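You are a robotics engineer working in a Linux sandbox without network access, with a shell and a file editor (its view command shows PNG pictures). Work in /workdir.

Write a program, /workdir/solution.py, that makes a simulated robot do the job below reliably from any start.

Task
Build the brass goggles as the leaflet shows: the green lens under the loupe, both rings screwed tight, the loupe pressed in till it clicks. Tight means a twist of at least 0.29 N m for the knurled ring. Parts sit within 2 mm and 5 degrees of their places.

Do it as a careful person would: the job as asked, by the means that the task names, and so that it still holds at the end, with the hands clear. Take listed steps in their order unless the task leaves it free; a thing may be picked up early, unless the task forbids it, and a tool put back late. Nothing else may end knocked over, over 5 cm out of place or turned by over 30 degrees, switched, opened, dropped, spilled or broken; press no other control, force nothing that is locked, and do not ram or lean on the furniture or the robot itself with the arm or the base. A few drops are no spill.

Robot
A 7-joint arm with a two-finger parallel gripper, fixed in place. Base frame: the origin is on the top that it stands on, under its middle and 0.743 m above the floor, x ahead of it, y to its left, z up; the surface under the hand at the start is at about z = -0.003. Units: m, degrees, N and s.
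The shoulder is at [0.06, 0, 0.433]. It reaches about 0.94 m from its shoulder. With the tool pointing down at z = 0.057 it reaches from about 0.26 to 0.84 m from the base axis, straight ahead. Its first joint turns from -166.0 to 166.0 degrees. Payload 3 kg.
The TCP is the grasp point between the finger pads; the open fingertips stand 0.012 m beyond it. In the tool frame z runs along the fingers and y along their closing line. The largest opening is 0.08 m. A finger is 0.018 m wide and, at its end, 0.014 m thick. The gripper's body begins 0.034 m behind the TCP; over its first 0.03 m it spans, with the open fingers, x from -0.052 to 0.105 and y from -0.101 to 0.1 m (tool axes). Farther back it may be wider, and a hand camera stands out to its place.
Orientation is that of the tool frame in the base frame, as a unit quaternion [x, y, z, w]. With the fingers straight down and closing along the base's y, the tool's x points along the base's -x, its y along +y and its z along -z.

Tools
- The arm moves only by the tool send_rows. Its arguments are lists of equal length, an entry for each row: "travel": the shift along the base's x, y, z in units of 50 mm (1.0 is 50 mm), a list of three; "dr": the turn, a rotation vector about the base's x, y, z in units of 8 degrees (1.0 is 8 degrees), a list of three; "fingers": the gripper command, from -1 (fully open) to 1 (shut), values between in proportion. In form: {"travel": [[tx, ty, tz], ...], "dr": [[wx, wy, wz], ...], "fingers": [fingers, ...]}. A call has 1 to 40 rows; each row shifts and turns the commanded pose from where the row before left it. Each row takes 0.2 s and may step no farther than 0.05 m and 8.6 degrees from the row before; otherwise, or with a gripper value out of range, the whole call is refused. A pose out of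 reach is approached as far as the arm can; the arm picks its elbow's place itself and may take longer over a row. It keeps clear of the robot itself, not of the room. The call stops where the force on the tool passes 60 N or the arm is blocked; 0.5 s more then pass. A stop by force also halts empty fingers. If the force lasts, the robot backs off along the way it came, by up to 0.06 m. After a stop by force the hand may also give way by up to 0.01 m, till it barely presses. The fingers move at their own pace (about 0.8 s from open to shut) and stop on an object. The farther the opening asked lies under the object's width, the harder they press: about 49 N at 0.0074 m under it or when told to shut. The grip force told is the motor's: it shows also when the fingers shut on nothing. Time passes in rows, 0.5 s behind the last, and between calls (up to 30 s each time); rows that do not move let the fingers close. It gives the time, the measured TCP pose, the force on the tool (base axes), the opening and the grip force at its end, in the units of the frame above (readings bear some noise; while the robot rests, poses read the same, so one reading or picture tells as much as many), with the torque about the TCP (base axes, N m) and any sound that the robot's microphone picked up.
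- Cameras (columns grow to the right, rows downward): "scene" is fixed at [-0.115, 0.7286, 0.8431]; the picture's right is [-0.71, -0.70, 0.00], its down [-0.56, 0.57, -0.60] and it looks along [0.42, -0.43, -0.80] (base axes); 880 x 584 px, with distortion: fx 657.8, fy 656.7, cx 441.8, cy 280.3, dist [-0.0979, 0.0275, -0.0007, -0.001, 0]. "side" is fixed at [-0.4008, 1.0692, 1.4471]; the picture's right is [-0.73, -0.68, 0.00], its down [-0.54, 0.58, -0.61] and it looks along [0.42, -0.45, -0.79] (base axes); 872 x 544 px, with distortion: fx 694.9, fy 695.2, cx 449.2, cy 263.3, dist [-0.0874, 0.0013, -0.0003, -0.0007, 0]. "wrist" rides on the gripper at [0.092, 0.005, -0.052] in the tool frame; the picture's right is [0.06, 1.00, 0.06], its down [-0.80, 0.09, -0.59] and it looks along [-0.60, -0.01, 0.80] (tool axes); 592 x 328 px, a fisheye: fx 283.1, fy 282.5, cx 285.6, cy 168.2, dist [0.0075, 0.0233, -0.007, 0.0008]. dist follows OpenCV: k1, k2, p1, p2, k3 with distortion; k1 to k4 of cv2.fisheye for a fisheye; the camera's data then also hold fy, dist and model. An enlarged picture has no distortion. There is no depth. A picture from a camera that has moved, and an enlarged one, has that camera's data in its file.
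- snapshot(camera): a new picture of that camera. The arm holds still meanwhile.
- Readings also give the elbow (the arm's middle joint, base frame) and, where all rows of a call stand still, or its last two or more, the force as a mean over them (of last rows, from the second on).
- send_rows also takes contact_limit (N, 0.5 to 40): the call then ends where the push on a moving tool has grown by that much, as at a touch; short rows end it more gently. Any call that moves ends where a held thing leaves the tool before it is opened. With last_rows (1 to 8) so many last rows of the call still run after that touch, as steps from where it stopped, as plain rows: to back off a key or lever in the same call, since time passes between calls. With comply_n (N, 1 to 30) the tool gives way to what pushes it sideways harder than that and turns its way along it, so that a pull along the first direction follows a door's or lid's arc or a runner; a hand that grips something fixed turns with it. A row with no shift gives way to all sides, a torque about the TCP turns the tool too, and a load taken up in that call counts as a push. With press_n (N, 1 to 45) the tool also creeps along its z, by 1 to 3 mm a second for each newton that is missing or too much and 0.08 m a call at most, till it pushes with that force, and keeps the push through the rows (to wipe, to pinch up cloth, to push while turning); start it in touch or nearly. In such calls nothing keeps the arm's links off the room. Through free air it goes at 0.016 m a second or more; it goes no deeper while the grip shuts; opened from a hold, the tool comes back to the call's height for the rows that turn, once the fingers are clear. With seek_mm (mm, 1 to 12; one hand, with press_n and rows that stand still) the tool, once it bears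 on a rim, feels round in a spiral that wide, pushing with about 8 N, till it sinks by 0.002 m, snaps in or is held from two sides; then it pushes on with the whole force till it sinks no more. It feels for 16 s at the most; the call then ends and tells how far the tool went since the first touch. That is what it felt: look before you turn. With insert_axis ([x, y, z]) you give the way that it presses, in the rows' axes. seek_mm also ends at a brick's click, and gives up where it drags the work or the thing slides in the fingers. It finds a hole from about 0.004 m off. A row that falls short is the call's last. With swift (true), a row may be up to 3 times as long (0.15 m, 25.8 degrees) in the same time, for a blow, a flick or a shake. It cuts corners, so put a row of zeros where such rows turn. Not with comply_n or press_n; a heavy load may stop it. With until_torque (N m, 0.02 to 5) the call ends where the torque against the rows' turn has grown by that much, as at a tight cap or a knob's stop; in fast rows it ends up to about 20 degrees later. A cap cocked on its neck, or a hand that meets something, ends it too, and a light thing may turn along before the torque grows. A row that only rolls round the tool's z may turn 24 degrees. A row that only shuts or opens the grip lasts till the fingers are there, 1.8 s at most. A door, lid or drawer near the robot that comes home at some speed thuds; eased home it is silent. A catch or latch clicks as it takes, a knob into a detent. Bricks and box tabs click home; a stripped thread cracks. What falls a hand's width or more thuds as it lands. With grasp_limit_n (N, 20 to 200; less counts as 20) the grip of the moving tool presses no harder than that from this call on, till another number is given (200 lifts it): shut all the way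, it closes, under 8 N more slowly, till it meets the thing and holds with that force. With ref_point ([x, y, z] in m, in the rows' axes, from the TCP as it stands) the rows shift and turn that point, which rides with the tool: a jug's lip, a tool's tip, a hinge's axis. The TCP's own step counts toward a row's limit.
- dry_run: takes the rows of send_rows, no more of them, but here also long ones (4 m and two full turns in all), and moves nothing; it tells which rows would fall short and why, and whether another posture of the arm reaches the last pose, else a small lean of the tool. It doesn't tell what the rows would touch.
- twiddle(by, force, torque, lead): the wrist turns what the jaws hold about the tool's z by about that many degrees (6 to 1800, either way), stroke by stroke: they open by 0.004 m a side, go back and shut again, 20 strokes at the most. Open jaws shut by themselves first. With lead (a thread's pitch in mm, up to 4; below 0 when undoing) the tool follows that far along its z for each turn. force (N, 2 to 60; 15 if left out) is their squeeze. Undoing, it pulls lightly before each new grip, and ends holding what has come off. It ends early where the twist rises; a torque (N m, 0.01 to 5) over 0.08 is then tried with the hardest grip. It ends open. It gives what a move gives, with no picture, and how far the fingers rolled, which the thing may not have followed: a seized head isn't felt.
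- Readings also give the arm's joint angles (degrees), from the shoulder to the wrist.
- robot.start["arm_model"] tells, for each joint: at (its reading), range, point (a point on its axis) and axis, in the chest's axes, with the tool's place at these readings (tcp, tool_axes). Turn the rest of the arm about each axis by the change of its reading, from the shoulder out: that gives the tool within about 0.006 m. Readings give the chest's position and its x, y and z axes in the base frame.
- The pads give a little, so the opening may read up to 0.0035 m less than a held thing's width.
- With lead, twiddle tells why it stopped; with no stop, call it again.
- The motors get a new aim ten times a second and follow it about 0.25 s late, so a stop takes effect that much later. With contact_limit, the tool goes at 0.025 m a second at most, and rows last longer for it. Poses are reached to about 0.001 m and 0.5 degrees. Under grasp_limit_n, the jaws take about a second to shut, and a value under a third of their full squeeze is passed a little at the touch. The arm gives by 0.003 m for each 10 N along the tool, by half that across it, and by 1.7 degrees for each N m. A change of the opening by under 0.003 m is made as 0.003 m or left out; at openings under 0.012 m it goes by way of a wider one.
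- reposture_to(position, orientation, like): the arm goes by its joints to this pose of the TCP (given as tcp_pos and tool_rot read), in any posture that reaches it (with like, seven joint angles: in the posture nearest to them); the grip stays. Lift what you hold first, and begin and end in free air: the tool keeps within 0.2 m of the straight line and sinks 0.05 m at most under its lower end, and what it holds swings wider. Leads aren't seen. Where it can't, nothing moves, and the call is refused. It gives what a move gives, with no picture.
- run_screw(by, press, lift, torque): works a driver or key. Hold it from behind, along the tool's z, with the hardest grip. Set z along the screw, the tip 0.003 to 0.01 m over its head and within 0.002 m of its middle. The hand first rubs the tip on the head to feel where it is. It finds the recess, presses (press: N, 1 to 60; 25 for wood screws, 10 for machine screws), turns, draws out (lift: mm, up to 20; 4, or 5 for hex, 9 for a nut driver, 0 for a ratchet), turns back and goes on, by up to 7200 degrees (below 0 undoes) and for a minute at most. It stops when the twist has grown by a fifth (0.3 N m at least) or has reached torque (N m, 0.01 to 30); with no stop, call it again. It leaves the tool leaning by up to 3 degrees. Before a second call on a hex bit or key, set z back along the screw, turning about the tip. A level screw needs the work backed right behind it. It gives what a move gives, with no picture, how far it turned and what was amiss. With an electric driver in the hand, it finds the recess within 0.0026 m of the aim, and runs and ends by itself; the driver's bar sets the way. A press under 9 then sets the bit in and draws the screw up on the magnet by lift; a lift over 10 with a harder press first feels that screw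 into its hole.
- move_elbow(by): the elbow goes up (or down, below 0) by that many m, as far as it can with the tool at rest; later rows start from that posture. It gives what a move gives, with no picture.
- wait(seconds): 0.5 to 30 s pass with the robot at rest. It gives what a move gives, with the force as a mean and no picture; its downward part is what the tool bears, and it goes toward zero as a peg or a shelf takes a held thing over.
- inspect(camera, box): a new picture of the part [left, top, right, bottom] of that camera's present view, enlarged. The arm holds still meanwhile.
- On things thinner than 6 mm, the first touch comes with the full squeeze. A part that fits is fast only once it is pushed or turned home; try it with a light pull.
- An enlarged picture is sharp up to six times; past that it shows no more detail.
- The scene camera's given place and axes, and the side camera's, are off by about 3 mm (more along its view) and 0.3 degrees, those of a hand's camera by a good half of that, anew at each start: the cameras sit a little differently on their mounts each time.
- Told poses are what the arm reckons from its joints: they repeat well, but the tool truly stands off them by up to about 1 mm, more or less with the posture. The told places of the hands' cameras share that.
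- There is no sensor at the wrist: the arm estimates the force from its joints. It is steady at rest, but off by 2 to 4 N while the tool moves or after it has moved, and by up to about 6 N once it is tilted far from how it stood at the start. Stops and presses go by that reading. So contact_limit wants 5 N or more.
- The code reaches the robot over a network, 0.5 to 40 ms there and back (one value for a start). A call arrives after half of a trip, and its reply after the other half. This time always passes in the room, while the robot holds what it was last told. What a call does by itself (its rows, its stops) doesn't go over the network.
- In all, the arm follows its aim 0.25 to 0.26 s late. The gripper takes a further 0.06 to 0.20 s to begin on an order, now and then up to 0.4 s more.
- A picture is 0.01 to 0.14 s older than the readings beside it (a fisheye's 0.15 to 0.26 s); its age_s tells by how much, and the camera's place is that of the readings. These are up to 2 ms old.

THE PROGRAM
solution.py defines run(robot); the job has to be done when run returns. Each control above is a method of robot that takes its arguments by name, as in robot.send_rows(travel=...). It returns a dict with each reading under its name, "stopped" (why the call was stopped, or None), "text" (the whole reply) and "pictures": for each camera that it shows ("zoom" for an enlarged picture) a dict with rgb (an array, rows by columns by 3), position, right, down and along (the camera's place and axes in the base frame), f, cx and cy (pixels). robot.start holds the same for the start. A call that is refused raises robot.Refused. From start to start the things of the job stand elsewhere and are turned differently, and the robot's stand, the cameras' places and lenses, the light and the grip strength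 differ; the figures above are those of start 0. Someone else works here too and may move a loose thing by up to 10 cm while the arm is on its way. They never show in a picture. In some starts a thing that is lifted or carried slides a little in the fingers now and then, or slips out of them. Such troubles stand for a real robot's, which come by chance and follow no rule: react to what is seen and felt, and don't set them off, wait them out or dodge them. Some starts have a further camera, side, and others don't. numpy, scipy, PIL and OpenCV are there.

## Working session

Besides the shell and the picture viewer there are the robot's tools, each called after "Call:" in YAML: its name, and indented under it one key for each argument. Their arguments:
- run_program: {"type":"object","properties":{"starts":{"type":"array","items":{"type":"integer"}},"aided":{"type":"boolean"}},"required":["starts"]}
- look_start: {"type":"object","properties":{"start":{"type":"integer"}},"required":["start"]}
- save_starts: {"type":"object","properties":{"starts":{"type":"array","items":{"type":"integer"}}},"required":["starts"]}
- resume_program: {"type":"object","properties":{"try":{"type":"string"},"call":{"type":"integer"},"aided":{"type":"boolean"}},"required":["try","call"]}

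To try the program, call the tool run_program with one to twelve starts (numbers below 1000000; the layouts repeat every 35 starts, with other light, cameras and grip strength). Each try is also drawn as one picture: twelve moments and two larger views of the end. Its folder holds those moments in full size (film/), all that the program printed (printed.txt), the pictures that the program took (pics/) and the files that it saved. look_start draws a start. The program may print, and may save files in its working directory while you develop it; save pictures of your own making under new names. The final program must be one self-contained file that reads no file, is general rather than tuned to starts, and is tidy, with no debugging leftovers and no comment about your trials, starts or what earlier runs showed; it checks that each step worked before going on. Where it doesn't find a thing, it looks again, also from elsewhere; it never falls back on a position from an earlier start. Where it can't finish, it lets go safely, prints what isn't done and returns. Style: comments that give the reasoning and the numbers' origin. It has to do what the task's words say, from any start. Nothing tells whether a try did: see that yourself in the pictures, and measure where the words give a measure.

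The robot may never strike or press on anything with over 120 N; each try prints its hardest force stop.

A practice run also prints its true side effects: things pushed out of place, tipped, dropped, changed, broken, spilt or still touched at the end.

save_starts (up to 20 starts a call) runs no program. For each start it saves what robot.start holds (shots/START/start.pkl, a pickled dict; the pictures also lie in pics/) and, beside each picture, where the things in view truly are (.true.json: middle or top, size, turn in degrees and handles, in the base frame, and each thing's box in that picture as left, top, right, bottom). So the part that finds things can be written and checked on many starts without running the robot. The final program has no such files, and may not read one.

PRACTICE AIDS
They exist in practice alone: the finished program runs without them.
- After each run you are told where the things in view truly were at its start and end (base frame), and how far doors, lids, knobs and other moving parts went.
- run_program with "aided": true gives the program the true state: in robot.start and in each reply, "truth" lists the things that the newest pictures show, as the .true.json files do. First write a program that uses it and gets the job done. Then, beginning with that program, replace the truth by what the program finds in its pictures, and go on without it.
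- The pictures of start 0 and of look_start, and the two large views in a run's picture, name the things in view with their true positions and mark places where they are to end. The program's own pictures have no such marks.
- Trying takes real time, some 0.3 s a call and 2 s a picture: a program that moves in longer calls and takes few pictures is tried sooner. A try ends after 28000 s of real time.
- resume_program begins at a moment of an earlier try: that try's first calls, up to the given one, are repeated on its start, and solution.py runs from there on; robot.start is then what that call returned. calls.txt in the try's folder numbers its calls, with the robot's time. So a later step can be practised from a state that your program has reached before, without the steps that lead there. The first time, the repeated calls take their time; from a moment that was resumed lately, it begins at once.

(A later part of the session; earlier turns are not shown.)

```bash
cd /workdir; python3 dev/sum.py 014
```

```text
014_start1  44s
014_start2  293s
014_start3 Stopped because the hand finds no room there. Not done: put a guard over th 465s 
   @160 the hand finds no room there 
   @162 the hand finds no room there 
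   @164 the hand finds no room there 
   @166 the hand finds no room there 
   @168 the hand finds no room there 
   @170 the hand finds no room there 
   @172 the hand finds no room there 
   @174 the hand finds no room there
014_start7 Stopped because the second ring does not go into its seat. Not done: screw  1671s tw1027 T0.87 @247 second ring False [-0.4 -1.2 -1.5] tilt1.8 tw490! #48=0.14(knurled) #50=0.14(knurled) 
   @308 the second ring does not sit right 
   @375 the second ring does not go into its seat #64=0.47(knurled) 
   @398 the hand finds no room there 
   @398 the hand finds no room there 
   @398 the hand finds no room there #65=0.35(knurled) #66=0.40(knurled) #67=0.06(knurled) 
   @467 the second ring is nowhere to be seen #68=0.44(knurled) #69=0.27(knurled) 
   @491 the hand finds no room there 
   @491 the hand finds no room there 
   @491 the hand finds no room there #70=0.51(knurled) #71=0.38(knurled) #72=0.07(knurled) 
   @560 the second ring is nowhere to be seen #73=0.45(knurled) #74=0.35(knurled) 
   @584 the hand finds no room there 
   @584 the hand finds no room there 
   @584 the hand finds no room there #75=0.52(knurled) #76=0.38(knurled) #77=0.07(knurled) 
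   @653 the second ring is nowhere to be seen #78=0.44(knurled) #79=0.37(knurled) 
   @677 the hand finds no room there 
   @677 the hand finds no room there 
   @677 the hand finds no room there #80=0.60(knurled) 
   @780 the second ring does not go into its seat 
   @853 the second ring does not go into its seat #106=0.57(knurled) 
   @926 the second ring does not go into its seat
014_start12 OK 1040s 
   @102 the fingers missed the green lens tw913 T0.67 @303 second ring False [ 1. 0.3 -2. ] tilt0.6 tw820! 
   @357 the second ring is not tight tw49 @391 second ring False [-0.6 0.4 -1.3] tilt0.5 T0.69 snap@457(9.9) @464 loupe False [-1.3 -1. 0.6] tilt0.6
014_start25 Stopped because the first ring is nowhere to be seen. Not done: screw a rin 1056s 
   @172 the fingers met something on their way to the loupe 
   @278 the part slipped out of the fingers #40=0.39(knurled) #41=0.35(knurled) #42=0.16(knurled) 
   @373 the first ring is nowhere to be seen #43=0.36(knurled) #44=0.37(knurled) #45=0.15(knurled) 
   @465 the first ring is nowhere to be seen #46=0.40(knurled) #47=0.15(knurled) #48=0.32(knurled) #49=0.14(knurled) 
   @565 the first ring is nowhere to be seen #50=0.42(knurled) #51=0.14(knurled) #52=0.35(knurled) #53=0.15(knurled) 
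   @665 the first ring is nowhere to be seen #54=0.31(knurled) #55=0.11(knurled) #56=0.36(knurled) #57=0.22(knurled) 
   @768 the first ring is nowhere to be seen #58=0.33(knurled) #59=0.06(knurled) #60=0.35(knurled) #61=0.14(knurled) 
   @872 the first ring is nowhere to be seen #62=0.33(knurled) #63=0.10(knurled) #64=0.42(knurled) #65=0.14(knurled) 
   @974 the first ring is nowhere to be seen
014_start31  74s
014_start33  36s
```

```bash
cd /workdir && ls && wc -l src/*.py && free -m && ls runs 2>/dev/null | tail -30
```

```text
dev
my
pics
runs
shots
solution.py
src
start0
   92 src/p1_head.py
  200 src/p2_shapes.py
  409 src/p3_vision.py
  137 src/p4_arm.py
  147 src/p5_pilot.py
  159 src/p6_scout.py
  325 src/p7_job.py
 1469 total
               total        used        free      shared  buff/cache   available
Mem:            3983         317        3685          13         203        3666
Swap:              0           0           0
004_start0
005_start0
006_start0
007_start0
008_start0
008_start1
008_start12
008_start16
008_start18
008_start2
008_start25
008_start31
008_start33
008_start7
009_start0
009_start12
009_start31
010_start0
010_start2
011_start0
012_start0
013_start0
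014_start1
014_start12
014_start2
014_start25
014_start3
014_start31
014_start33
014_start7
```

```bash
cd /workdir && cat src/p1_head.py src/p2_shapes.py src/p3_vision.py
```

```text
"""Builds the brass goggles: lenses, guards, knurled rings, then the loupe.

The hand camera does the seeing. A sweep from above gives a map of what stands on the
bench and a rough place for each part; enlarged close views, to which a model's edges are
fitted, give places to a few tenths of a millimetre. Every part is looked at just before
it is gripped, again in the fingers over its seat, and once more when it has been let go.

Lengths are in metres and angles in degrees; a pose is a 4 x 4 matrix in the base frame.
"""
import contextlib
import itertools

import cv2
import numpy as np
from scipy import ndimage
from scipy.spatial import cKDTree
from scipy.spatial.transform import Rotation

MM = 0.001
X, Y, Z = np.eye(3)


class Setback(Exception):
    """A step did not work out; it may be begun afresh."""


# ---------------------------------------------------------------------------------------
# Poses
# ---------------------------------------------------------------------------------------

def pose(position=(0, 0, 0), rotation=np.eye(3)):
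    """The pose, or the stack of poses, with these positions and rotation matrices."""
    position, rotation = np.asarray(position, float), np.asarray(rotation, float)
    result = np.zeros(np.broadcast_shapes(position.shape[:-1], rotation.shape[:-2]) + (4, 4))
    result[..., :3, :3], result[..., :3, 3], result[..., 3, 3] = rotation, position, 1
    return result


def turn(vector):
    """The pose that only turns, by a rotation vector (or by each of a list of them)."""
    return pose(rotation=Rotation.from_rotvec(vector, degrees=True).as_matrix())


def turn_between(first, second):
    """The rotation vector, in base axes, that turns the first pose like the second."""
    change = second[..., :3, :3] @ np.swapaxes(first[..., :3, :3], -1, -2)
    return Rotation.from_matrix(change).as_rotvec(degrees=True)


def inverse(place):
    return np.linalg.inv(place)


def carried(place, points):
    """Points given in a pose's own frame, in the outer frame."""
    points = np.asarray(points)
    if place.ndim == 2:
        return points @ place[:3, :3].T + place[:3, 3]
    return points @ np.swapaxes(place[:, :3, :3], 1, 2) + place[:, None, :3, 3]


def length(vectors):
    return np.linalg.norm(vectors, axis=-1)


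def unit(vectors):
    return vectors / np.maximum(length(vectors), 1e-12)[..., None]


def bearing(vector):
    return np.degrees(np.arctan2(vector[..., 1], vector[..., 0]))


def angle_between(first, second):
    return np.degrees(np.arccos(np.clip((unit(first) * unit(second)).sum(-1), -1, 1)))


def wrapped(angle, period=360):
    return (angle + period / 2) % period - period / 2


def grid(*ranges):
    """Every combination of the given values, as one flat array for each range."""
    return [values.ravel() for values in np.meshgrid(*ranges, indexing="ij")]


def pointing_down(heading, lean):
    """Tool orientations: fingers down, the camera's side toward `heading`, then leant about
    the closing line. A lean above 0 lifts the camera and lowers the back of the hand."""
    return (turn(np.multiply.outer(heading, Z)) @ turn(180 * X)
            @ turn(np.multiply.outer(lean, Y)))


# ---------------------------------------------------------------------------------------
# Shapes. Their figures are in mm, measured in enlarged pictures, for a kit of size 1; all
# the pieces of one kit share a size, which is read off the goggle frame.
# ---------------------------------------------------------------------------------------

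# An edge is a list of samples (point, direction, radius). A radius other than 0 marks the
# flank of a rod, which shows that far to one side of its axis from wherever it is seen.

def circle(radius, z, count, at=(0, 0)):
    angles = np.linspace(0, 2 * np.pi, count, endpoint=False)
    cos, sin, nil = np.cos(angles), np.sin(angles), np.zeros(count)
    return np.c_[at[0] + radius * cos, at[1] + radius * sin, nil + z, -sin, cos, nil, nil]


def segment(start, end, count, radius=0):
    run = np.subtract(end, start)
    points = start + np.outer((np.arange(count) + 0.5) / count, run)
    return np.c_[points, np.tile(np.r_[unit(run), radius], (count, 1))]


def flanks(radius, low, high, count, at=(0, 0)):
    return np.vstack([segment((*at, low), (*at, high), count, side * radius) for side in (-1, 1)])


def corners(half, z, at=(0, 0), angle=0):
    signs = np.array([(1, 1), (-1, 1), (-1, -1), (1, -1)])
    return carried(pose((*at, z)) @ turn(angle * Z), np.c_[signs * half, np.zeros(4)])


def rectangle(half, z, count, at=(0, 0), angle=0):
    ends = corners(half, z, at, angle)
    return np.vstack([segment(ends[k - 1], ends[k], count) for k in range(4)])


class Tube:
    """An upright cylinder, hollow if it has a bore; `bevel` and `mouth` chamfer its top."""

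    def __init__(self, low, high, radius, bore=0, at=(0, 0), bevel=0, mouth=0):
        self.figures = low, high, radius, bore, at, bevel, mouth
        rims = {(radius, low), (radius, high - bevel), (radius - bevel, high)}
        if bore:
            rims |= {(bore, low), (bore, high - mouth), (bore + mouth, high)}
        self.edges = np.vstack([circle(r, z, int(8 + 2.5 * r), at) for r, z in sorted(rims)]
                               + [flanks(radius, low, high - bevel, int(high - low) + 1, at)])

    def distance(self, points):
        low, high, radius, bore, at, bevel, mouth = self.figures
        r, z = length(points[..., :2] - at), points[..., 2]
        across = np.maximum(r - radius, bore - r) if bore else r - radius
        chamfer = np.maximum(r - radius + bevel, bore - r + mouth if bore else -np.inf) + z - high
        return np.maximum(prism_distance(across, z, low, high), chamfer / np.sqrt(2))


class Block:
    """An upright box, turned by `angle`; with a hole it is a square socket."""

    def __init__(self, low, high, half, at=(0, 0), angle=0, hole=0):
        self.figures = low, high, np.array(half), at, turn(angle * Z)[:2, :2], hole
        uprights = zip(corners(half, low, at, angle), corners(half, high, at, angle))
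        count = int(min(6 + max(half), 30))
        edges = [rectangle(half, z, count, at, angle) for z in (low, high)]
        edges += [segment(*ends, int(min(high - low, 8)) + 1) for ends in uprights]
        self.edges = np.vstack(edges + [rectangle(hole, high, count, at, angle)] * bool(hole))

    def distance(self, points):
        low, high, half, at, axes, hole = self.figures
        local = np.abs((points[..., :2] - at) @ axes)
        across = prism_distance(local[..., 0] - half[0], local[..., 1], -half[1], half[1])
        if hole:
            across = np.maximum(across, hole - local.max(-1))
        return prism_distance(across, points[..., 2], low, high)


def prism_distance(across, z, low, high):
    """Signed distance from a prism, given the signed distance from its footprint."""
    along = np.maximum(low - z, z - high)
    outside = np.hypot(np.maximum(across, 0), np.maximum(along, 0))
    return outside + np.minimum(np.maximum(across, along), 0)


class Shape:
    """Solids, a few bold edges by which to search for them, and the height of their middle."""

    def __init__(self, name, middle, solids, outline):
        self.name, self.middle, self.solids = name, middle, solids
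        self.outline = np.vstack(outline)
        self.edges = np.vstack([solid.edges for solid in solids])


class Thing:
    """A shape of some size at some pose."""

    def __init__(self, shape, place, size):
        self.shape, self.pose, self.size = shape, place, size
        self.scale = size * MM
        self.middle = self.point(0, 0, shape.middle)

    def at(self, place):
        return Thing(self.shape, place, self.size)

    def point(self, *local):
        return carried(self.pose, np.multiply(local, self.scale))

    def local(self, points):
        return carried(inverse(self.pose), points) / self.scale

    def distance(self, points):
        local = self.local(points)
        return self.scale * np.min([solid.distance(local) for solid in self.shape.solids], 0)


def lens_shape(name):
    solids = [Tube(1, 16, 19, bore=16.4, bevel=1), Tube(0, 15.2, 16.4)]
    return Shape(name, 8, solids, [circle(18.7, 15.3, 24), flanks(19, 2, 14, 3)])


# The round parts stand on z = 0.
RED_LENS, GREEN_LENS = lens_shape("red lens"), lens_shape("green lens")
GUARD = Shape("lens guard", 5.5,
              [Tube(0, 11, 22.45, bore=19.45, bevel=0.6), Tube(8.5, 11, 9, bore=6.9)],
              [circle(22.3, 10.6, 20), circle(19.45, 11, 20), flanks(22.45, 1, 10, 2)])
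SPOKES = np.vstack([segment(inner[:3], outer[:3], 5, side) for side in (-0.9, 0.9)
                    for inner, outer in zip(circle(10, 10, 6), circle(18.5, 10, 6))])
RING = Shape("knurled ring", 9.5,
             [Tube(0, 17.5, 26, bore=23.6), Tube(16.5, 19, 25.25, bore=19.75)],
             [circle(25.6, 18.5, 20), circle(19.75, 19, 20), flanks(26, 2, 16, 3)])
RADIUS = {RED_LENS: 19, GREEN_LENS: 19, GUARD: 22.45, RING: 26}

# The loupe stands on the tip of its square peg and holds its lens out along x.
LOUPE_LENGTH, KNOB_RADIUS, PEG_LENGTH = 57.5, 6.25, 10.5
LOUPE = Shape("loupe", 36,
              [Tube(39.2, LOUPE_LENGTH, KNOB_RADIUS, bevel=0.8),           # knob
               Tube(12, 39.2, 2.5),                                        # stem
               Block(PEG_LENGTH, 12, (4.3, 4.3), angle=45),                # collar
               Block(0.7, PEG_LENGTH, (2.95, 2.95), angle=45),             # peg
               Block(41, 43.5, (6.5, 1.9), at=(12.3, 0)),                  # arm
               Tube(39.6, 44.6, 12.9, bore=10.9, at=(31.1, 0))],           # rim of the lens
              [flanks(KNOB_RADIUS, 40, 57, 4), flanks(2.5, 13, 39, 4), flanks(3.2, 1, 10, 2)]
              + [circle(5.6, z, 6) for z in (39.2, LOUPE_LENGTH)] + [circle(2.5, 0, 4)]
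              + [circle(12.9, z, 10, at=(31.1, 0)) for z in (39.6, 44.6)])

# The frame lies in its jig, whose board is 12 thick; z = 0 is the bench, x runs along the strap.
CUPS = [(38, 0), (-38, 0)]       # the first is the one beside the loupe's socket
LEDGE, CUP_TOP, SOCKET_AT, SOCKET_TOP = 30, 38, (61.45, 23.45), 27.8
BOARD_HALF = (128, 41)
FRAME = Shape("goggle frame", 28,
              [Tube(17, CUP_TOP, 22.5, bore=19.3, at=cup, mouth=0.85) for cup in CUPS]
              + [Tube(17, LEDGE, 19.3, bore=16.8, at=cup) for cup in CUPS]
              + [Block(12.6, SOCKET_TOP, (6.1, 6.1), at=SOCKET_AT, hole=4)],
              [circle(radius, CUP_TOP, 16, cup) for cup in CUPS for radius in (19.8, 22.5)]
              + [rectangle(BOARD_HALF, 12, 5)]
              + [rectangle(half, SOCKET_TOP, 2, SOCKET_AT) for half in (3.4, 6.1)])
JIG = Shape("jig", 10, [Block(0, 12, BOARD_HALF), Block(12, 20, (48, 31)),      # board, rails,
                        Block(12, 20, (124, 15)), Block(12, 25, (68, 10))],     # strap, lugs
            [rectangle(BOARD_HALF, 12, 5)])

# The loupe's stand: a plate with a square socket in its middle and a post under the lens.
STAND_HALF, STAND_SOCKET_TOP, POST_AT = (43.6, 33.7), 23.8, (-22, -22)
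STAND = Shape("loupe stand", 20,
              [Block(0, 12.2, STAND_HALF), Block(12.2, STAND_SOCKET_TOP, (7.3, 7.3), hole=4.3),
               Tube(12.2, 52.1, 6, at=POST_AT)],
              [rectangle(STAND_HALF, 12.2, 5), rectangle(7.3, STAND_SOCKET_TOP, 3),
               circle(6, 52.1, 8, POST_AT), flanks(6, 14, 50, 4, POST_AT)])

# A finger's black pad about its own middle, which lies PAD_HALF beyond half the opening.
FULL_OPENING, TIP, PAD_HALF = 0.08, 12 * MM, 4.72
PAD = Shape("pad", 0, [Block(-5.6, 9.6, (8.85, PAD_HALF))], [rectangle((8.85, PAD_HALF), -5.6, 4)])


def balls(radius, xs, ys, zs):
    """Rows of (x, y, z, radius) on a lattice."""
    return np.column_stack(grid(xs, ys, zs, [radius])) * MM


def finger_balls(opening):
    """Balls that fill both fingers, in the tool frame: 18 wide and 14 thick along the pad,
    flaring to 21 by 27 at the root."""
    ys = opening / 2 / MM + np.linspace(0, 14, 5)
    layers = [balls(0, np.linspace(-9, 9, 5), np.r_[ys, -ys], [12])]
    for z in np.linspace(9, -34, 10):
        flare = np.clip((-5 - z) / 25, 0, 1)
        ys = opening / 2 / MM + np.linspace(3, 11 + 13 * flare, 3)
        layers.append(balls(3, np.linspace(-1, 1, 3) * (6 + 1.5 * flare), np.r_[ys, -ys], [z]))
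    return np.vstack(layers)


def hand_balls(camera):
    """Balls that fill the rest of the hand, given the camera's place in the tool frame."""
    x, y, z = camera / MM
    return np.vstack(
        [balls(8, [-11, 0, 11], np.linspace(-94, 94, 21), [-42]),       # body
         balls(23, [0], np.linspace(-80, 80, 11), [-64]),
         balls(30, [0], np.linspace(-75, 75, 9), [-92]),
         balls(8, [-45, -34], [-9, 9], [-56, -68, -80]),                # box on its back
         balls(19, [x - 1], [y - 7, y + 7], [z - 11]),                  # camera
         balls(27, [0], [-62, 62], [-130]),                             # handle and cable
         balls(50, [0], [0], np.linspace(-130, -280, 7))]               # wrist
        + [balls(9, [x - back], [y], [z - 12 - 0.45 * back]) for back in (24, 36, 48)])  # stalk


# ---------------------------------------------------------------------------------------
# Seeing
# ---------------------------------------------------------------------------------------

RANDOM = np.random.default_rng(0)


def camera_pose(picture):
    axes = np.transpose([picture["right"], picture["down"], picture["along"]])
    return pose(picture["position"], Rotation.from_matrix(axes).as_matrix())


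def sample(image, pixels):
    """The image's values at (column, row) positions; 0 outside it."""
    flat = np.nan_to_num(pixels).clip(-9, 9999).reshape(-1, 2).astype(np.float32)
    table = np.pad(flat, ((0, 1024 - len(flat) % 1024), (0, 0))).reshape(-1, 1024, 2)
    values = cv2.remap(image, table, None, cv2.INTER_LINEAR)     # remap wants a 2-D table
    values = values.reshape((-1,) + image.shape[2:])[:len(flat)]
    return values.reshape(pixels.shape[:-1] + image.shape[2:])


class Camera:
    """The hand camera: its fisheye lens, its told place on the tool, and that place's error."""

    def __init__(self, picture, tool):
        self.lens = picture
        self.size = np.array(picture["rgb"].shape[1::-1])
        self.mount = inverse(tool) @ camera_pose(picture)
        self.error = pose()
        self.hand = hand_balls(self.mount[:3, 3])

    def pixels(self, rays):
        """Where rays, given in the camera's frame, show in a plain picture."""
        lens = self.lens
        angle = np.arctan2(length(rays[..., :2]), rays[..., 2])
        angle = angle * np.polyval(np.r_[lens["dist"][::-1], 1], angle ** 2)
        return (unit(rays[..., :2]) * angle[..., None] * (lens["f"], lens["fy"])
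                + (lens["cx"], lens["cy"]))

    def straightened(self, picture):
        """A plain picture as a pinhole camera would have taken it."""
        half = (self.size * (0.75, 0.8)).astype(int)
        columns, rows = np.meshgrid(np.arange(-half[0], half[0]), np.arange(-half[1], half[1]))
< truncated lines 337-421 >
...x, y = np.moveaxis(unit(view.project(surface + MM * along) - pixels), -1, 0)
            blur = 0.6 * slack * view.pixels_per_metre(surface.mean((0, 1)))
            field = sample(view.edge_field(blur), pixels)
            total[shown] += (field[..., 0] * (x * x - y * y) + field[..., 1] * 2 * x * y).mean(1)
            seen[shown] += sample(view.valid, pixels).mean(1)
        scores.append(total / np.maximum(seen, min(len(views), 3) * 0.8))
    return np.concatenate(scores)


def nudged(thing, changes):
    """The thing's pose shifted along, and turned about, base axes through its middle."""
    middle = thing.middle
    return pose(middle + changes[..., :3]) @ turn(changes[..., 3:6]) @ pose(-middle) @ thing.pose


def freedom(across=0.0, up=0.0, tilt=0.0, spin=0.0, size=0.0):
    """How far a guess may be off: mm across and up, degrees of tilt and spin, share of size."""
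    return np.array([across * MM, across * MM, up * MM, tilt, tilt, spin, size])


def polish(views, thing, outline, spread, slack):
    """Improves a rough guess by random trials that narrow down; gives (score, thing)."""
    for narrowing in 0.65 ** np.arange(6):
        changes = RANDOM.normal(size=(300, 7)) * spread * narrowing
        changes[0] = 0
        places, sizes = nudged(thing, changes), thing.size * (1 + changes[:, 6])
        scores = outline_scores(views, outline, places, sizes, slack * max(narrowing, 0.3))
        thing = Thing(thing.shape, places[scores.argmax()], sizes[scores.argmax()])
    return scores.max(), thing


def visible_edges(view, thing, others):
    """Which of a thing's edge samples this view shows; their points, pixels and normals."""
    edges = thing.shape.edges
    directions = edges[:, 3:6] @ thing.pose[:3, :3].T
    points = view.on_surface(carried(thing.pose, edges[:, :3] * thing.scale), directions,
                             edges[:, 6] * thing.scale)
    steps = np.r_[0, 0.3, 0.6, 1:12, 12:70:2] * MM
    paths = points[:, None] + steps[:, None] * unit(view.pose[:3, 3] - points)[:, None]
    shown = np.ones(len(points), bool) if thing.shape is PAD else view.sees(points)
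    for blocker in (thing, *others):
        shown[shown] = blocker.distance(paths[shown]).min(1) > -0.08 * MM
    points, pixels = points[shown], view.project(points[shown])
    along = unit(view.project(points + MM * directions[shown]) - pixels)
    return shown, points, pixels, along[:, ::-1] * (1, -1)


class Match:
    """For each visible edge point of a thing, the nearest clear edge in a view."""

    def __init__(self, view, thing, others, slack):
        _, points, pixels, self.normals = visible_edges(view, thing, others)
        self.view, self.local = view, thing.local(points)
        self.zoom = view.pixels_per_metre(thing.middle)
        window = max(slack * self.zoom, 2.5)
        offsets = np.arange(-window - 1.5, window + 1.6, 0.5)
        across = pixels[:, None] + offsets[:, None] * self.normals[:, None]
        along = (self.normals[:, ::-1] * (1, -1))[:, None]
        profile = np.mean([sample(view.smooth, across + k * along) for k in (-1.5, 0, 1.5)], 0)
        step = length(profile[:, 4:] - profile[:, :-4])
        peak = (step[:, 1:-1] >= step[:, 2:]) & (step[:, 1:-1] >= step[:, :-2])
        contrast = step[:, 1:-1] / (profile[:, 3:-3].mean(-1) + 20)
        clear = peak * contrast ** 2 / (contrast ** 2 + 0.06 ** 2)
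        best = (clear * np.exp(-(offsets[3:-3] / window) ** 2)).argmax(1)
        self.targets = pixels + offsets[3:-3][best, None] * self.normals
        self.weights = clear[np.arange(len(best)), best]

    def misses(self, thing):
        """How far off its matched edge each point of the thing lies."""
        pixels = self.view.project(carried(thing.pose, self.local * thing.scale))
        return ((pixels - self.targets) * self.normals).sum(1) / self.zoom


def settle(pairs_for, spread, slack, others=()):
    """Finds the changes at which the (view, thing) pairs of pairs_for(changes) lie on their
    edges: robust least squares, in a window that narrows from `slack` to a third of a mm.
    Gives the changes and the share of edge points that found an edge."""
    free = np.diag(spread)[spread > 0]
    amounts = np.zeros(len(free))
    for window in np.r_[np.geomspace(slack, 0.35 * MM, 7), 0.35 * MM]:
        matches = [Match(view, thing, others, window) for view, thing in pairs_for(amounts @ free)]
        clear = np.concatenate([match.weights for match in matches])

        def misses(trial):
            pairs = zip(matches, pairs_for(trial @ free))
            return np.concatenate([match.misses(thing) for match, (_, thing) in pairs])

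        noise = max(window / 4, 0.1 * MM)
        now = misses(amounts)
        slopes = np.array([misses(amounts + step) - now for step in np.eye(len(free)) / 100]) * 100
        change = np.zeros(len(free))
        for _ in range(4):
            # Neighbouring points err alike, so that about ten of them count as one.
            weights = clear / (noise ** 2 + (now + change @ slopes) ** 2) / 10
            change = -np.linalg.solve(slopes * weights @ slopes.T + np.eye(len(free)),
                                      slopes * weights @ now + amounts)
        amounts = amounts + change
    found = (clear > 0.4) & (np.abs(misses(amounts)) < 0.25 * MM)
    return amounts @ free, found.sum() / max(len(found), 40)


def changed(thing, changes):
    return Thing(thing.shape, nudged(thing, changes), thing.size * (1 + changes[6]))


def fit(views, guess, spread, others=(), tries=12):
    """Lays a thing exactly on its edges; gives (share of edges found, thing). Edges that lie
    close together trap the fit, so it begins afresh until most of them are found."""
    others = [other for other in others if other.distance(guess.middle) < 0.07]
    shown = np.any([visible_edges(view, guess, others)[0] for view in views], 0)
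    if shown.sum() < 20:
        return 0, guess
    outline = guess.shape.edges[shown][::shown.sum() // 120 + 1]
    best_share, best, start = 0, guess, guess
    for attempt in range(tries):
        changes, share = settle(lambda trial: [(view, changed(start, trial)) for view in views],
                                spread, 1.2 * MM, others)
        if share > best_share:
            best_share, best = share, changed(start, changes)
        if best_share > 0.8:
            break
        if attempt % 2:
            start = changed(best, RANDOM.normal(size=7) * np.minimum(spread, freedom(1, 1, 2, 2)))
        else:
            start = polish(views, guess, outline, spread, np.clip(spread[0], MM, 3 * MM))[1]
    return best_share, best


def calibrate(camera, pad_views, frame_views, frame):
    """Finds the camera's error on its bracket together with the frame's pose and size. The
    pads, whose place on the tool is known, fix its shift; the frame's views fix its turn."""
    pads = [(view, Thing(PAD, view.tool @ pose(side * (view.opening / 2 + PAD_HALF * MM) * Y), 1))
            for view, side in zip(pad_views, (-1, 1))]
    before = camera.error

    def pairs_for(trial):
        camera.error = before @ pose(trial[7:10]) @ turn(trial[10:])
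        return pads + [(view, changed(frame, trial)) for view in frame_views]

    # The stated error is a good half of 3 mm (more along the view) and of 0.3 degrees.
    spread = np.r_[freedom(2, 2, 0, 2, 0.03), 1.7 * MM, 1.7 * MM, 3 * MM, 0.2, 0.2, 0.2]
    changes, share = settle(pairs_for, spread, (1.5 if frame_views else 5) * MM)
    pairs_for(changes)
    return share, changed(frame, changes)


def edge_cloud(views):
    """Points in space on the edges of whatever stands on the bench. Each edge pixel is tried
    at every distance along its ray against the neighbouring views; a point is kept if two
    more views come to the same place by themselves."""
    images = [np.log(view.smooth + 20) for view in views]
    clouds = []
    for view, image in zip(views, images):
        rows, columns = np.nonzero(cv2.Canny(view.smooth.astype(np.uint8), 25, 50)
                                   * cv2.erode(view.valid, np.ones((9, 9))))
        pixels = np.c_[columns, rows][::len(rows) // 3000 + 1].astype(float)
        pixels = pixels[view.rays(pixels)[:, 2] < -0.25]
        field = sample(view.edge_field(1), pixels)
        angle = np.arctan2(field[:, 1], field[:, 0]) / 2
        trio = [pixels + k * np.c_[-np.sin(angle), np.cos(angle)] for k in (-2, 0, 2)]
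        rays = np.stack([view.rays(each) for each in trio], 1).astype(np.float32)
        own = np.stack([sample(image, each) for each in trio], 1)[:, None]
        own -= own.mean((2, 3), keepdims=True)
        eye = view.pose[:3, 3]
        farthest = np.minimum((eye[2] + 0.04) / -rays[:, 1, 2], 1.2)
        ranges = 1 / np.linspace(1 / 0.2, 1 / farthest, 150).T
        points = eye + ranges[..., None, None] * rays[:, None]
        tolerance = 0.5 * np.abs(own[:, :, 0] - own[:, :, 2]).mean(-1) * 0.6 + 0.01
        votes = np.zeros(ranges.shape)
        nearest = np.argsort([length(other.pose[:3, 3] - eye) for other in views])[1:6]
        for index in nearest:
            there = views[index].project(points)
            seen = sample(images[index], there)
            unlike = np.abs(seen - seen.mean((2, 3), keepdims=True) - own).mean((2, 3))
            votes += (1 - unlike / tolerance).clip(0) * sample(views[index].valid, there[:, :, 1])
        clouds.append(points[np.arange(len(points)), votes.argmax(1), 1][votes.max(1) > 0.9])
    trees = [cKDTree(cloud) for cloud in clouds]
    points = np.vstack(clouds)
    ranges = cKDTree([view.pose[:3, 3] for view in views]).query(points)[0]
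    return points[sum(tree.query(points)[0] < 0.012 * ranges for tree in trees) >= 3]


class Plan:
    """The bench's colours seen from straight above, merged from several views."""
    CELL = 2 * MM

    def __init__(self, views, centre, radius):
        steps = np.arange(-radius, radius, self.CELL)
        self.points = centre + np.column_stack(grid(steps, steps, [0])).reshape(len(steps), -1, 3)
        layers = []
        for view in views:
            pixels = view.project(self.points)
            colour = np.log(sample(view.smooth, pixels) + 10)
            tint = np.dstack([colour[..., 0] - colour[..., 1], colour[..., 1] - colour[..., 2]])
            sight = unit(self.points - view.pose[:3, 3])
            shown = (sample(view.valid, pixels) > 0.99) & (sight[..., 2] < -0.55)
            layers.append(np.where(shown[..., None], tint, np.inf))
        layers = np.sort(layers, 0)
        count = np.isfinite(layers[..., 0]).sum(0)
        middles = np.stack([(count - 1).clip(0) // 2, count // 2])[..., None]
        tint = np.take_along_axis(layers, middles, 0).mean(0)
        # What most views show is mostly grey bench, which gives the light's and the camera's cast.
        cast = np.median(tint[count > 0.7 * count.max()], 0)
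        self.tint = np.where(count[..., None] > 0, tint - cast, 0)

    def patches(self, first_hue, last_hue, strength):
        """The cells in or beside patches of some range of hue. Patches over 13 cm across are
        boxes or floor; the widest thing sought, the jig, measures 9 cm."""
        hue = bearing(self.tint)
        mask = (length(self.tint) > strength) & (hue > first_hue) & (hue < last_hue)
        core = ndimage.distance_transform_edt(mask) * self.CELL > 0.065
        if core.any():
            mask &= ndimage.distance_transform_edt(~core) * self.CELL > 0.065
        return ndimage.binary_dilation(mask, iterations=2)

    def lookup(self, cells, points):
        indices = (points - self.points[0, 0])[..., 1::-1] / self.CELL
        return sample(cells.astype(np.float32), indices)


# Hue is the bearing of (log R/G, log G/B) taken against the bench: red is near 10, copper 35,
# brass 70 and green 145, and the boards range from pink to olive. The third figure is the
# least length of that vector; the lenses' is near 1, the copper guards' under 0.6.
COLOURS = {RED_LENS: (-25, 35, 0.62), GREEN_LENS: (115, 175, 0.3), GUARD: (10, 58, 0.12),
           RING: (52, 100, 0.15), LOUPE: (45, 100, 0.12), FRAME: (-10, 105, 0.12),
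           STAND: (-10, 105, 0.12)}


def resting_poses(shape, size):
    """The ways in which a shape may rest about the origin of a level surface."""
    if shape in RADIUS:
        return pose()[None]
    if shape is not LOUPE:
        return turn(np.outer(np.arange(0, 360, 7.5), Z))
    # The loupe lies on its knob and on the rim of its lens, to the left or to the right.
    lying = [pose(KNOB_RADIUS * size * MM * Z) @ turn(roll * X) @ turn(-90 * Y)
             @ pose(-shape.middle * size * MM * Z) for roll in (-72, 72)]
    return np.vstack([turn(np.outer(np.arange(0, 360, 12), Z)) @ each for each in lying])


def nearest_views(views, point, count=4):
    around = point + 0.02 * np.array([X, -X, Y, -Y])
    return sorted(views, key=lambda view: length(view.pose[:3, 3] - point)
                  - view.sees(around).mean())[:count]


def search(views, plan, shape, size, level, spread, known=(), count=6):
    """Guesses where a shape lies, as (score, thing), the best first. Every resting pose is
    tried wherever the plan has the right colour and no known thing stands."""
    stride = 3 if shape in (FRAME, STAND) else 2
    slack = stride * plan.CELL * 0.8
    patches = plan.patches(*COLOURS[shape])
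    nearby = ndimage.binary_dilation(patches, iterations=12 if shape in RADIUS else 2)
    spots = plan.points[::stride, ::stride][nearby[::stride, ::stride]] * (1, 1, 0) + level * Z
    for thing in known:
        if thing.shape in RADIUS and shape is not LOUPE:
            spots = spots[length((spots - thing.middle)[:, :2]) > 0.03]
        if thing.shape is FRAME:
            spots = spots[thing.distance(spots + 0.025 * Z) > 0.018]
    places = []
    for resting in resting_poses(shape, size):
        body = carried(resting, shape.outline[::3, :3] * size * MM)
        places.append(pose(spots[plan.lookup(patches, spots[:, None] + body).mean(1) > 0.7])
                      @ resting)
    places = np.vstack(places)
    middles = carried(places, [shape.middle * size * MM * Z])[:, 0]
    scores = np.zeros(len(places))
    tiles = middles[:, :2] // 0.1 @ (1, 100)
    for tile in np.unique(tiles):
        here = tiles == tile
        scores[here] = outline_scores(nearest_views(views, middles[here].mean(0)), shape.outline,
                                      places[here], size, slack)
    guesses = []
    while len(guesses) < count and scores.max(initial=0) > 0.1:
        best = scores.argmax()
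        guesses.append(polish(nearest_views(views, middles[best]), Thing(shape, places[best], size),
                              shape.outline, spread, slack))
        alike = length(turn_between(places, places[best])) < 60
        scores[alike & (length(middles - middles[best]) < 0.03)] = 0
    return sorted(guesses, key=lambda guess: -guess[0])
```

```bash
cd /workdir && sed -n 40,135p src/p3_vision.py
```

```text
    def straightened(self, picture):
        """A plain picture as a pinhole camera would have taken it."""
        half = (self.size * (0.75, 0.8)).astype(int)
        columns, rows = np.meshgrid(np.arange(-half[0], half[0]), np.arange(-half[1], half[1]))
        source = self.pixels(np.dstack([columns, rows, np.full(rows.shape, picture["f"])]))
        rgb = cv2.remap(picture["rgb"], source.astype(np.float32), None, cv2.INTER_CUBIC,
                        borderMode=cv2.BORDER_REPLICATE)
        covered = ((source > 1) & (source < self.size - 2)).all(-1)
        return dict(picture, rgb=rgb, cx=half[0], cy=half[1], covered=covered)

    def box(self, tool, point, radius):
        """The part of the plain picture that shows a ball."""
        centre = carried(inverse(tool @ self.mount), point)
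        around = unit(np.column_stack(grid(*[(-1, 0, 1)] * 3)).astype(float))
        pixels = self.pixels(centre + radius * around)
        low = np.clip(pixels.min(0), 0, self.size - 40)
        return np.r_[low, np.clip(pixels.max(0), low + 40, self.size)].astype(int).tolist()


class View:
    """A pinhole picture of the hand camera, with the hand itself masked out."""

    def __init__(self, camera, picture, opening):
        self.camera, self.told, self.opening = camera, camera_pose(picture), opening
        self.tool = self.told @ inverse(camera.mount)
        self.focal, self.centre = picture["f"], np.array([picture["cx"], picture["cy"]])
        self.rgb = picture["rgb"].astype(np.float32)
        self.smooth = cv2.GaussianBlur(self.rgb, (0, 0), 0.8)
        self.valid = picture.get("covered", np.ones(self.rgb.shape[:2])).astype(np.float32)
        hand = np.vstack([finger_balls(opening), camera.hand[camera.hand[:, 2] > -45 * MM]])
        centres = carried(self.tool, hand[:, :3])
        depths = carried(inverse(self.pose), centres)[:, 2]
        for pixel, radius in zip(self.project(centres), (hand[:, 3] + MM) * self.focal / depths):
            cv2.circle(self.valid, tuple(int(value) for value in pixel), int(radius) + 1, 0, -1)
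        self.fields = {}

    @property
    def pose(self):
        return self.told @ self.camera.error

    def project(self, points):
        local = carried(inverse(self.pose), points)
        return self.focal * local[..., :2] / np.maximum(local[..., 2:], MM) + self.centre

    def rays(self, pixels):
        flat = (pixels - self.centre) / self.focal
        return unit(np.c_[flat, np.ones(len(flat))]) @ self.pose[:3, :3].T

    def pixels_per_metre(self, point):
        return self.focal / max(carried(inverse(self.pose), point)[2], 0.03)

    def sees(self, points):
        return sample(self.valid, self.project(points)) > 0.99

    def on_surface(self, points, directions, radii):
        """Edge samples with the rods' flanks moved to where this view has them."""
        sideways = unit(np.cross(directions, points - self.pose[:3, 3]))
        return points + radii[..., None] * sideways

    def edge_field(self, blur):
        """Each pixel's edge as a vector at twice the edge's angle, so that light-to-dark and
        dark-to-light agree. Its length nears 1 for any clear edge, however strong."""
        blur = max(round(blur), 0.7)
        if blur not in self.fields:
            image = cv2.GaussianBlur(np.sqrt(self.rgb), (0, 0), blur)
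            down, right = np.gradient(image, axis=(0, 1))
            field = np.dstack([(down ** 2 - right ** 2).sum(-1), -2 * (down * right).sum(-1)])
            faint = (0.35 / (blur + 0.7)) ** 2           # a step of about 10 grey levels
            self.fields[blur] = field * (self.valid / (length(field) + faint))[..., None]
        return self.fields[blur]


def outline_scores(views, outline, places, size, slack):
    """How well an outline lies on edges of the views at each pose: 1 at best, about 0 by
    chance. An edge within `slack` of the outline still counts."""
    scores, batches = [], len(places) * len(outline) // 200000 + 1
    scales = np.broadcast_to(size * MM, len(places))[:, None]
    for batch, scale in zip(np.array_split(places, batches), np.array_split(scales, batches)):
        points = carried(batch, outline[:, :3] * scale[..., None])
        directions = outline[:, 3:6] @ np.swapaxes(batch[:, :3, :3], 1, 2)
        total, seen = np.zeros((2, len(batch)))
        for view in views:
            shown = view.sees(points.mean(1))
            if not shown.any():
                continue
            along = directions[shown]
            surface = view.on_surface(points[shown], along, outline[:, 6] * scale[shown])
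            pixels = view.project(surface)
            x, y = np.moveaxis(unit(view.project(surface + MM * along) - pixels), -1, 0)
            blur = 0.6 * slack * view.pixels_per_metre(surface.mean((0, 1)))
            field = sample(view.edge_field(blur), pixels)
            total[shown] += (field[..., 0] * (x * x - y * y) + field[..., 1] * 2 * x * y).mean(1)
            seen[shown] += sample(view.valid, pixels).mean(1)
        scores.append(total / np.maximum(seen, min(len(views), 3) * 0.8))
    return np.concatenate(scores)
```

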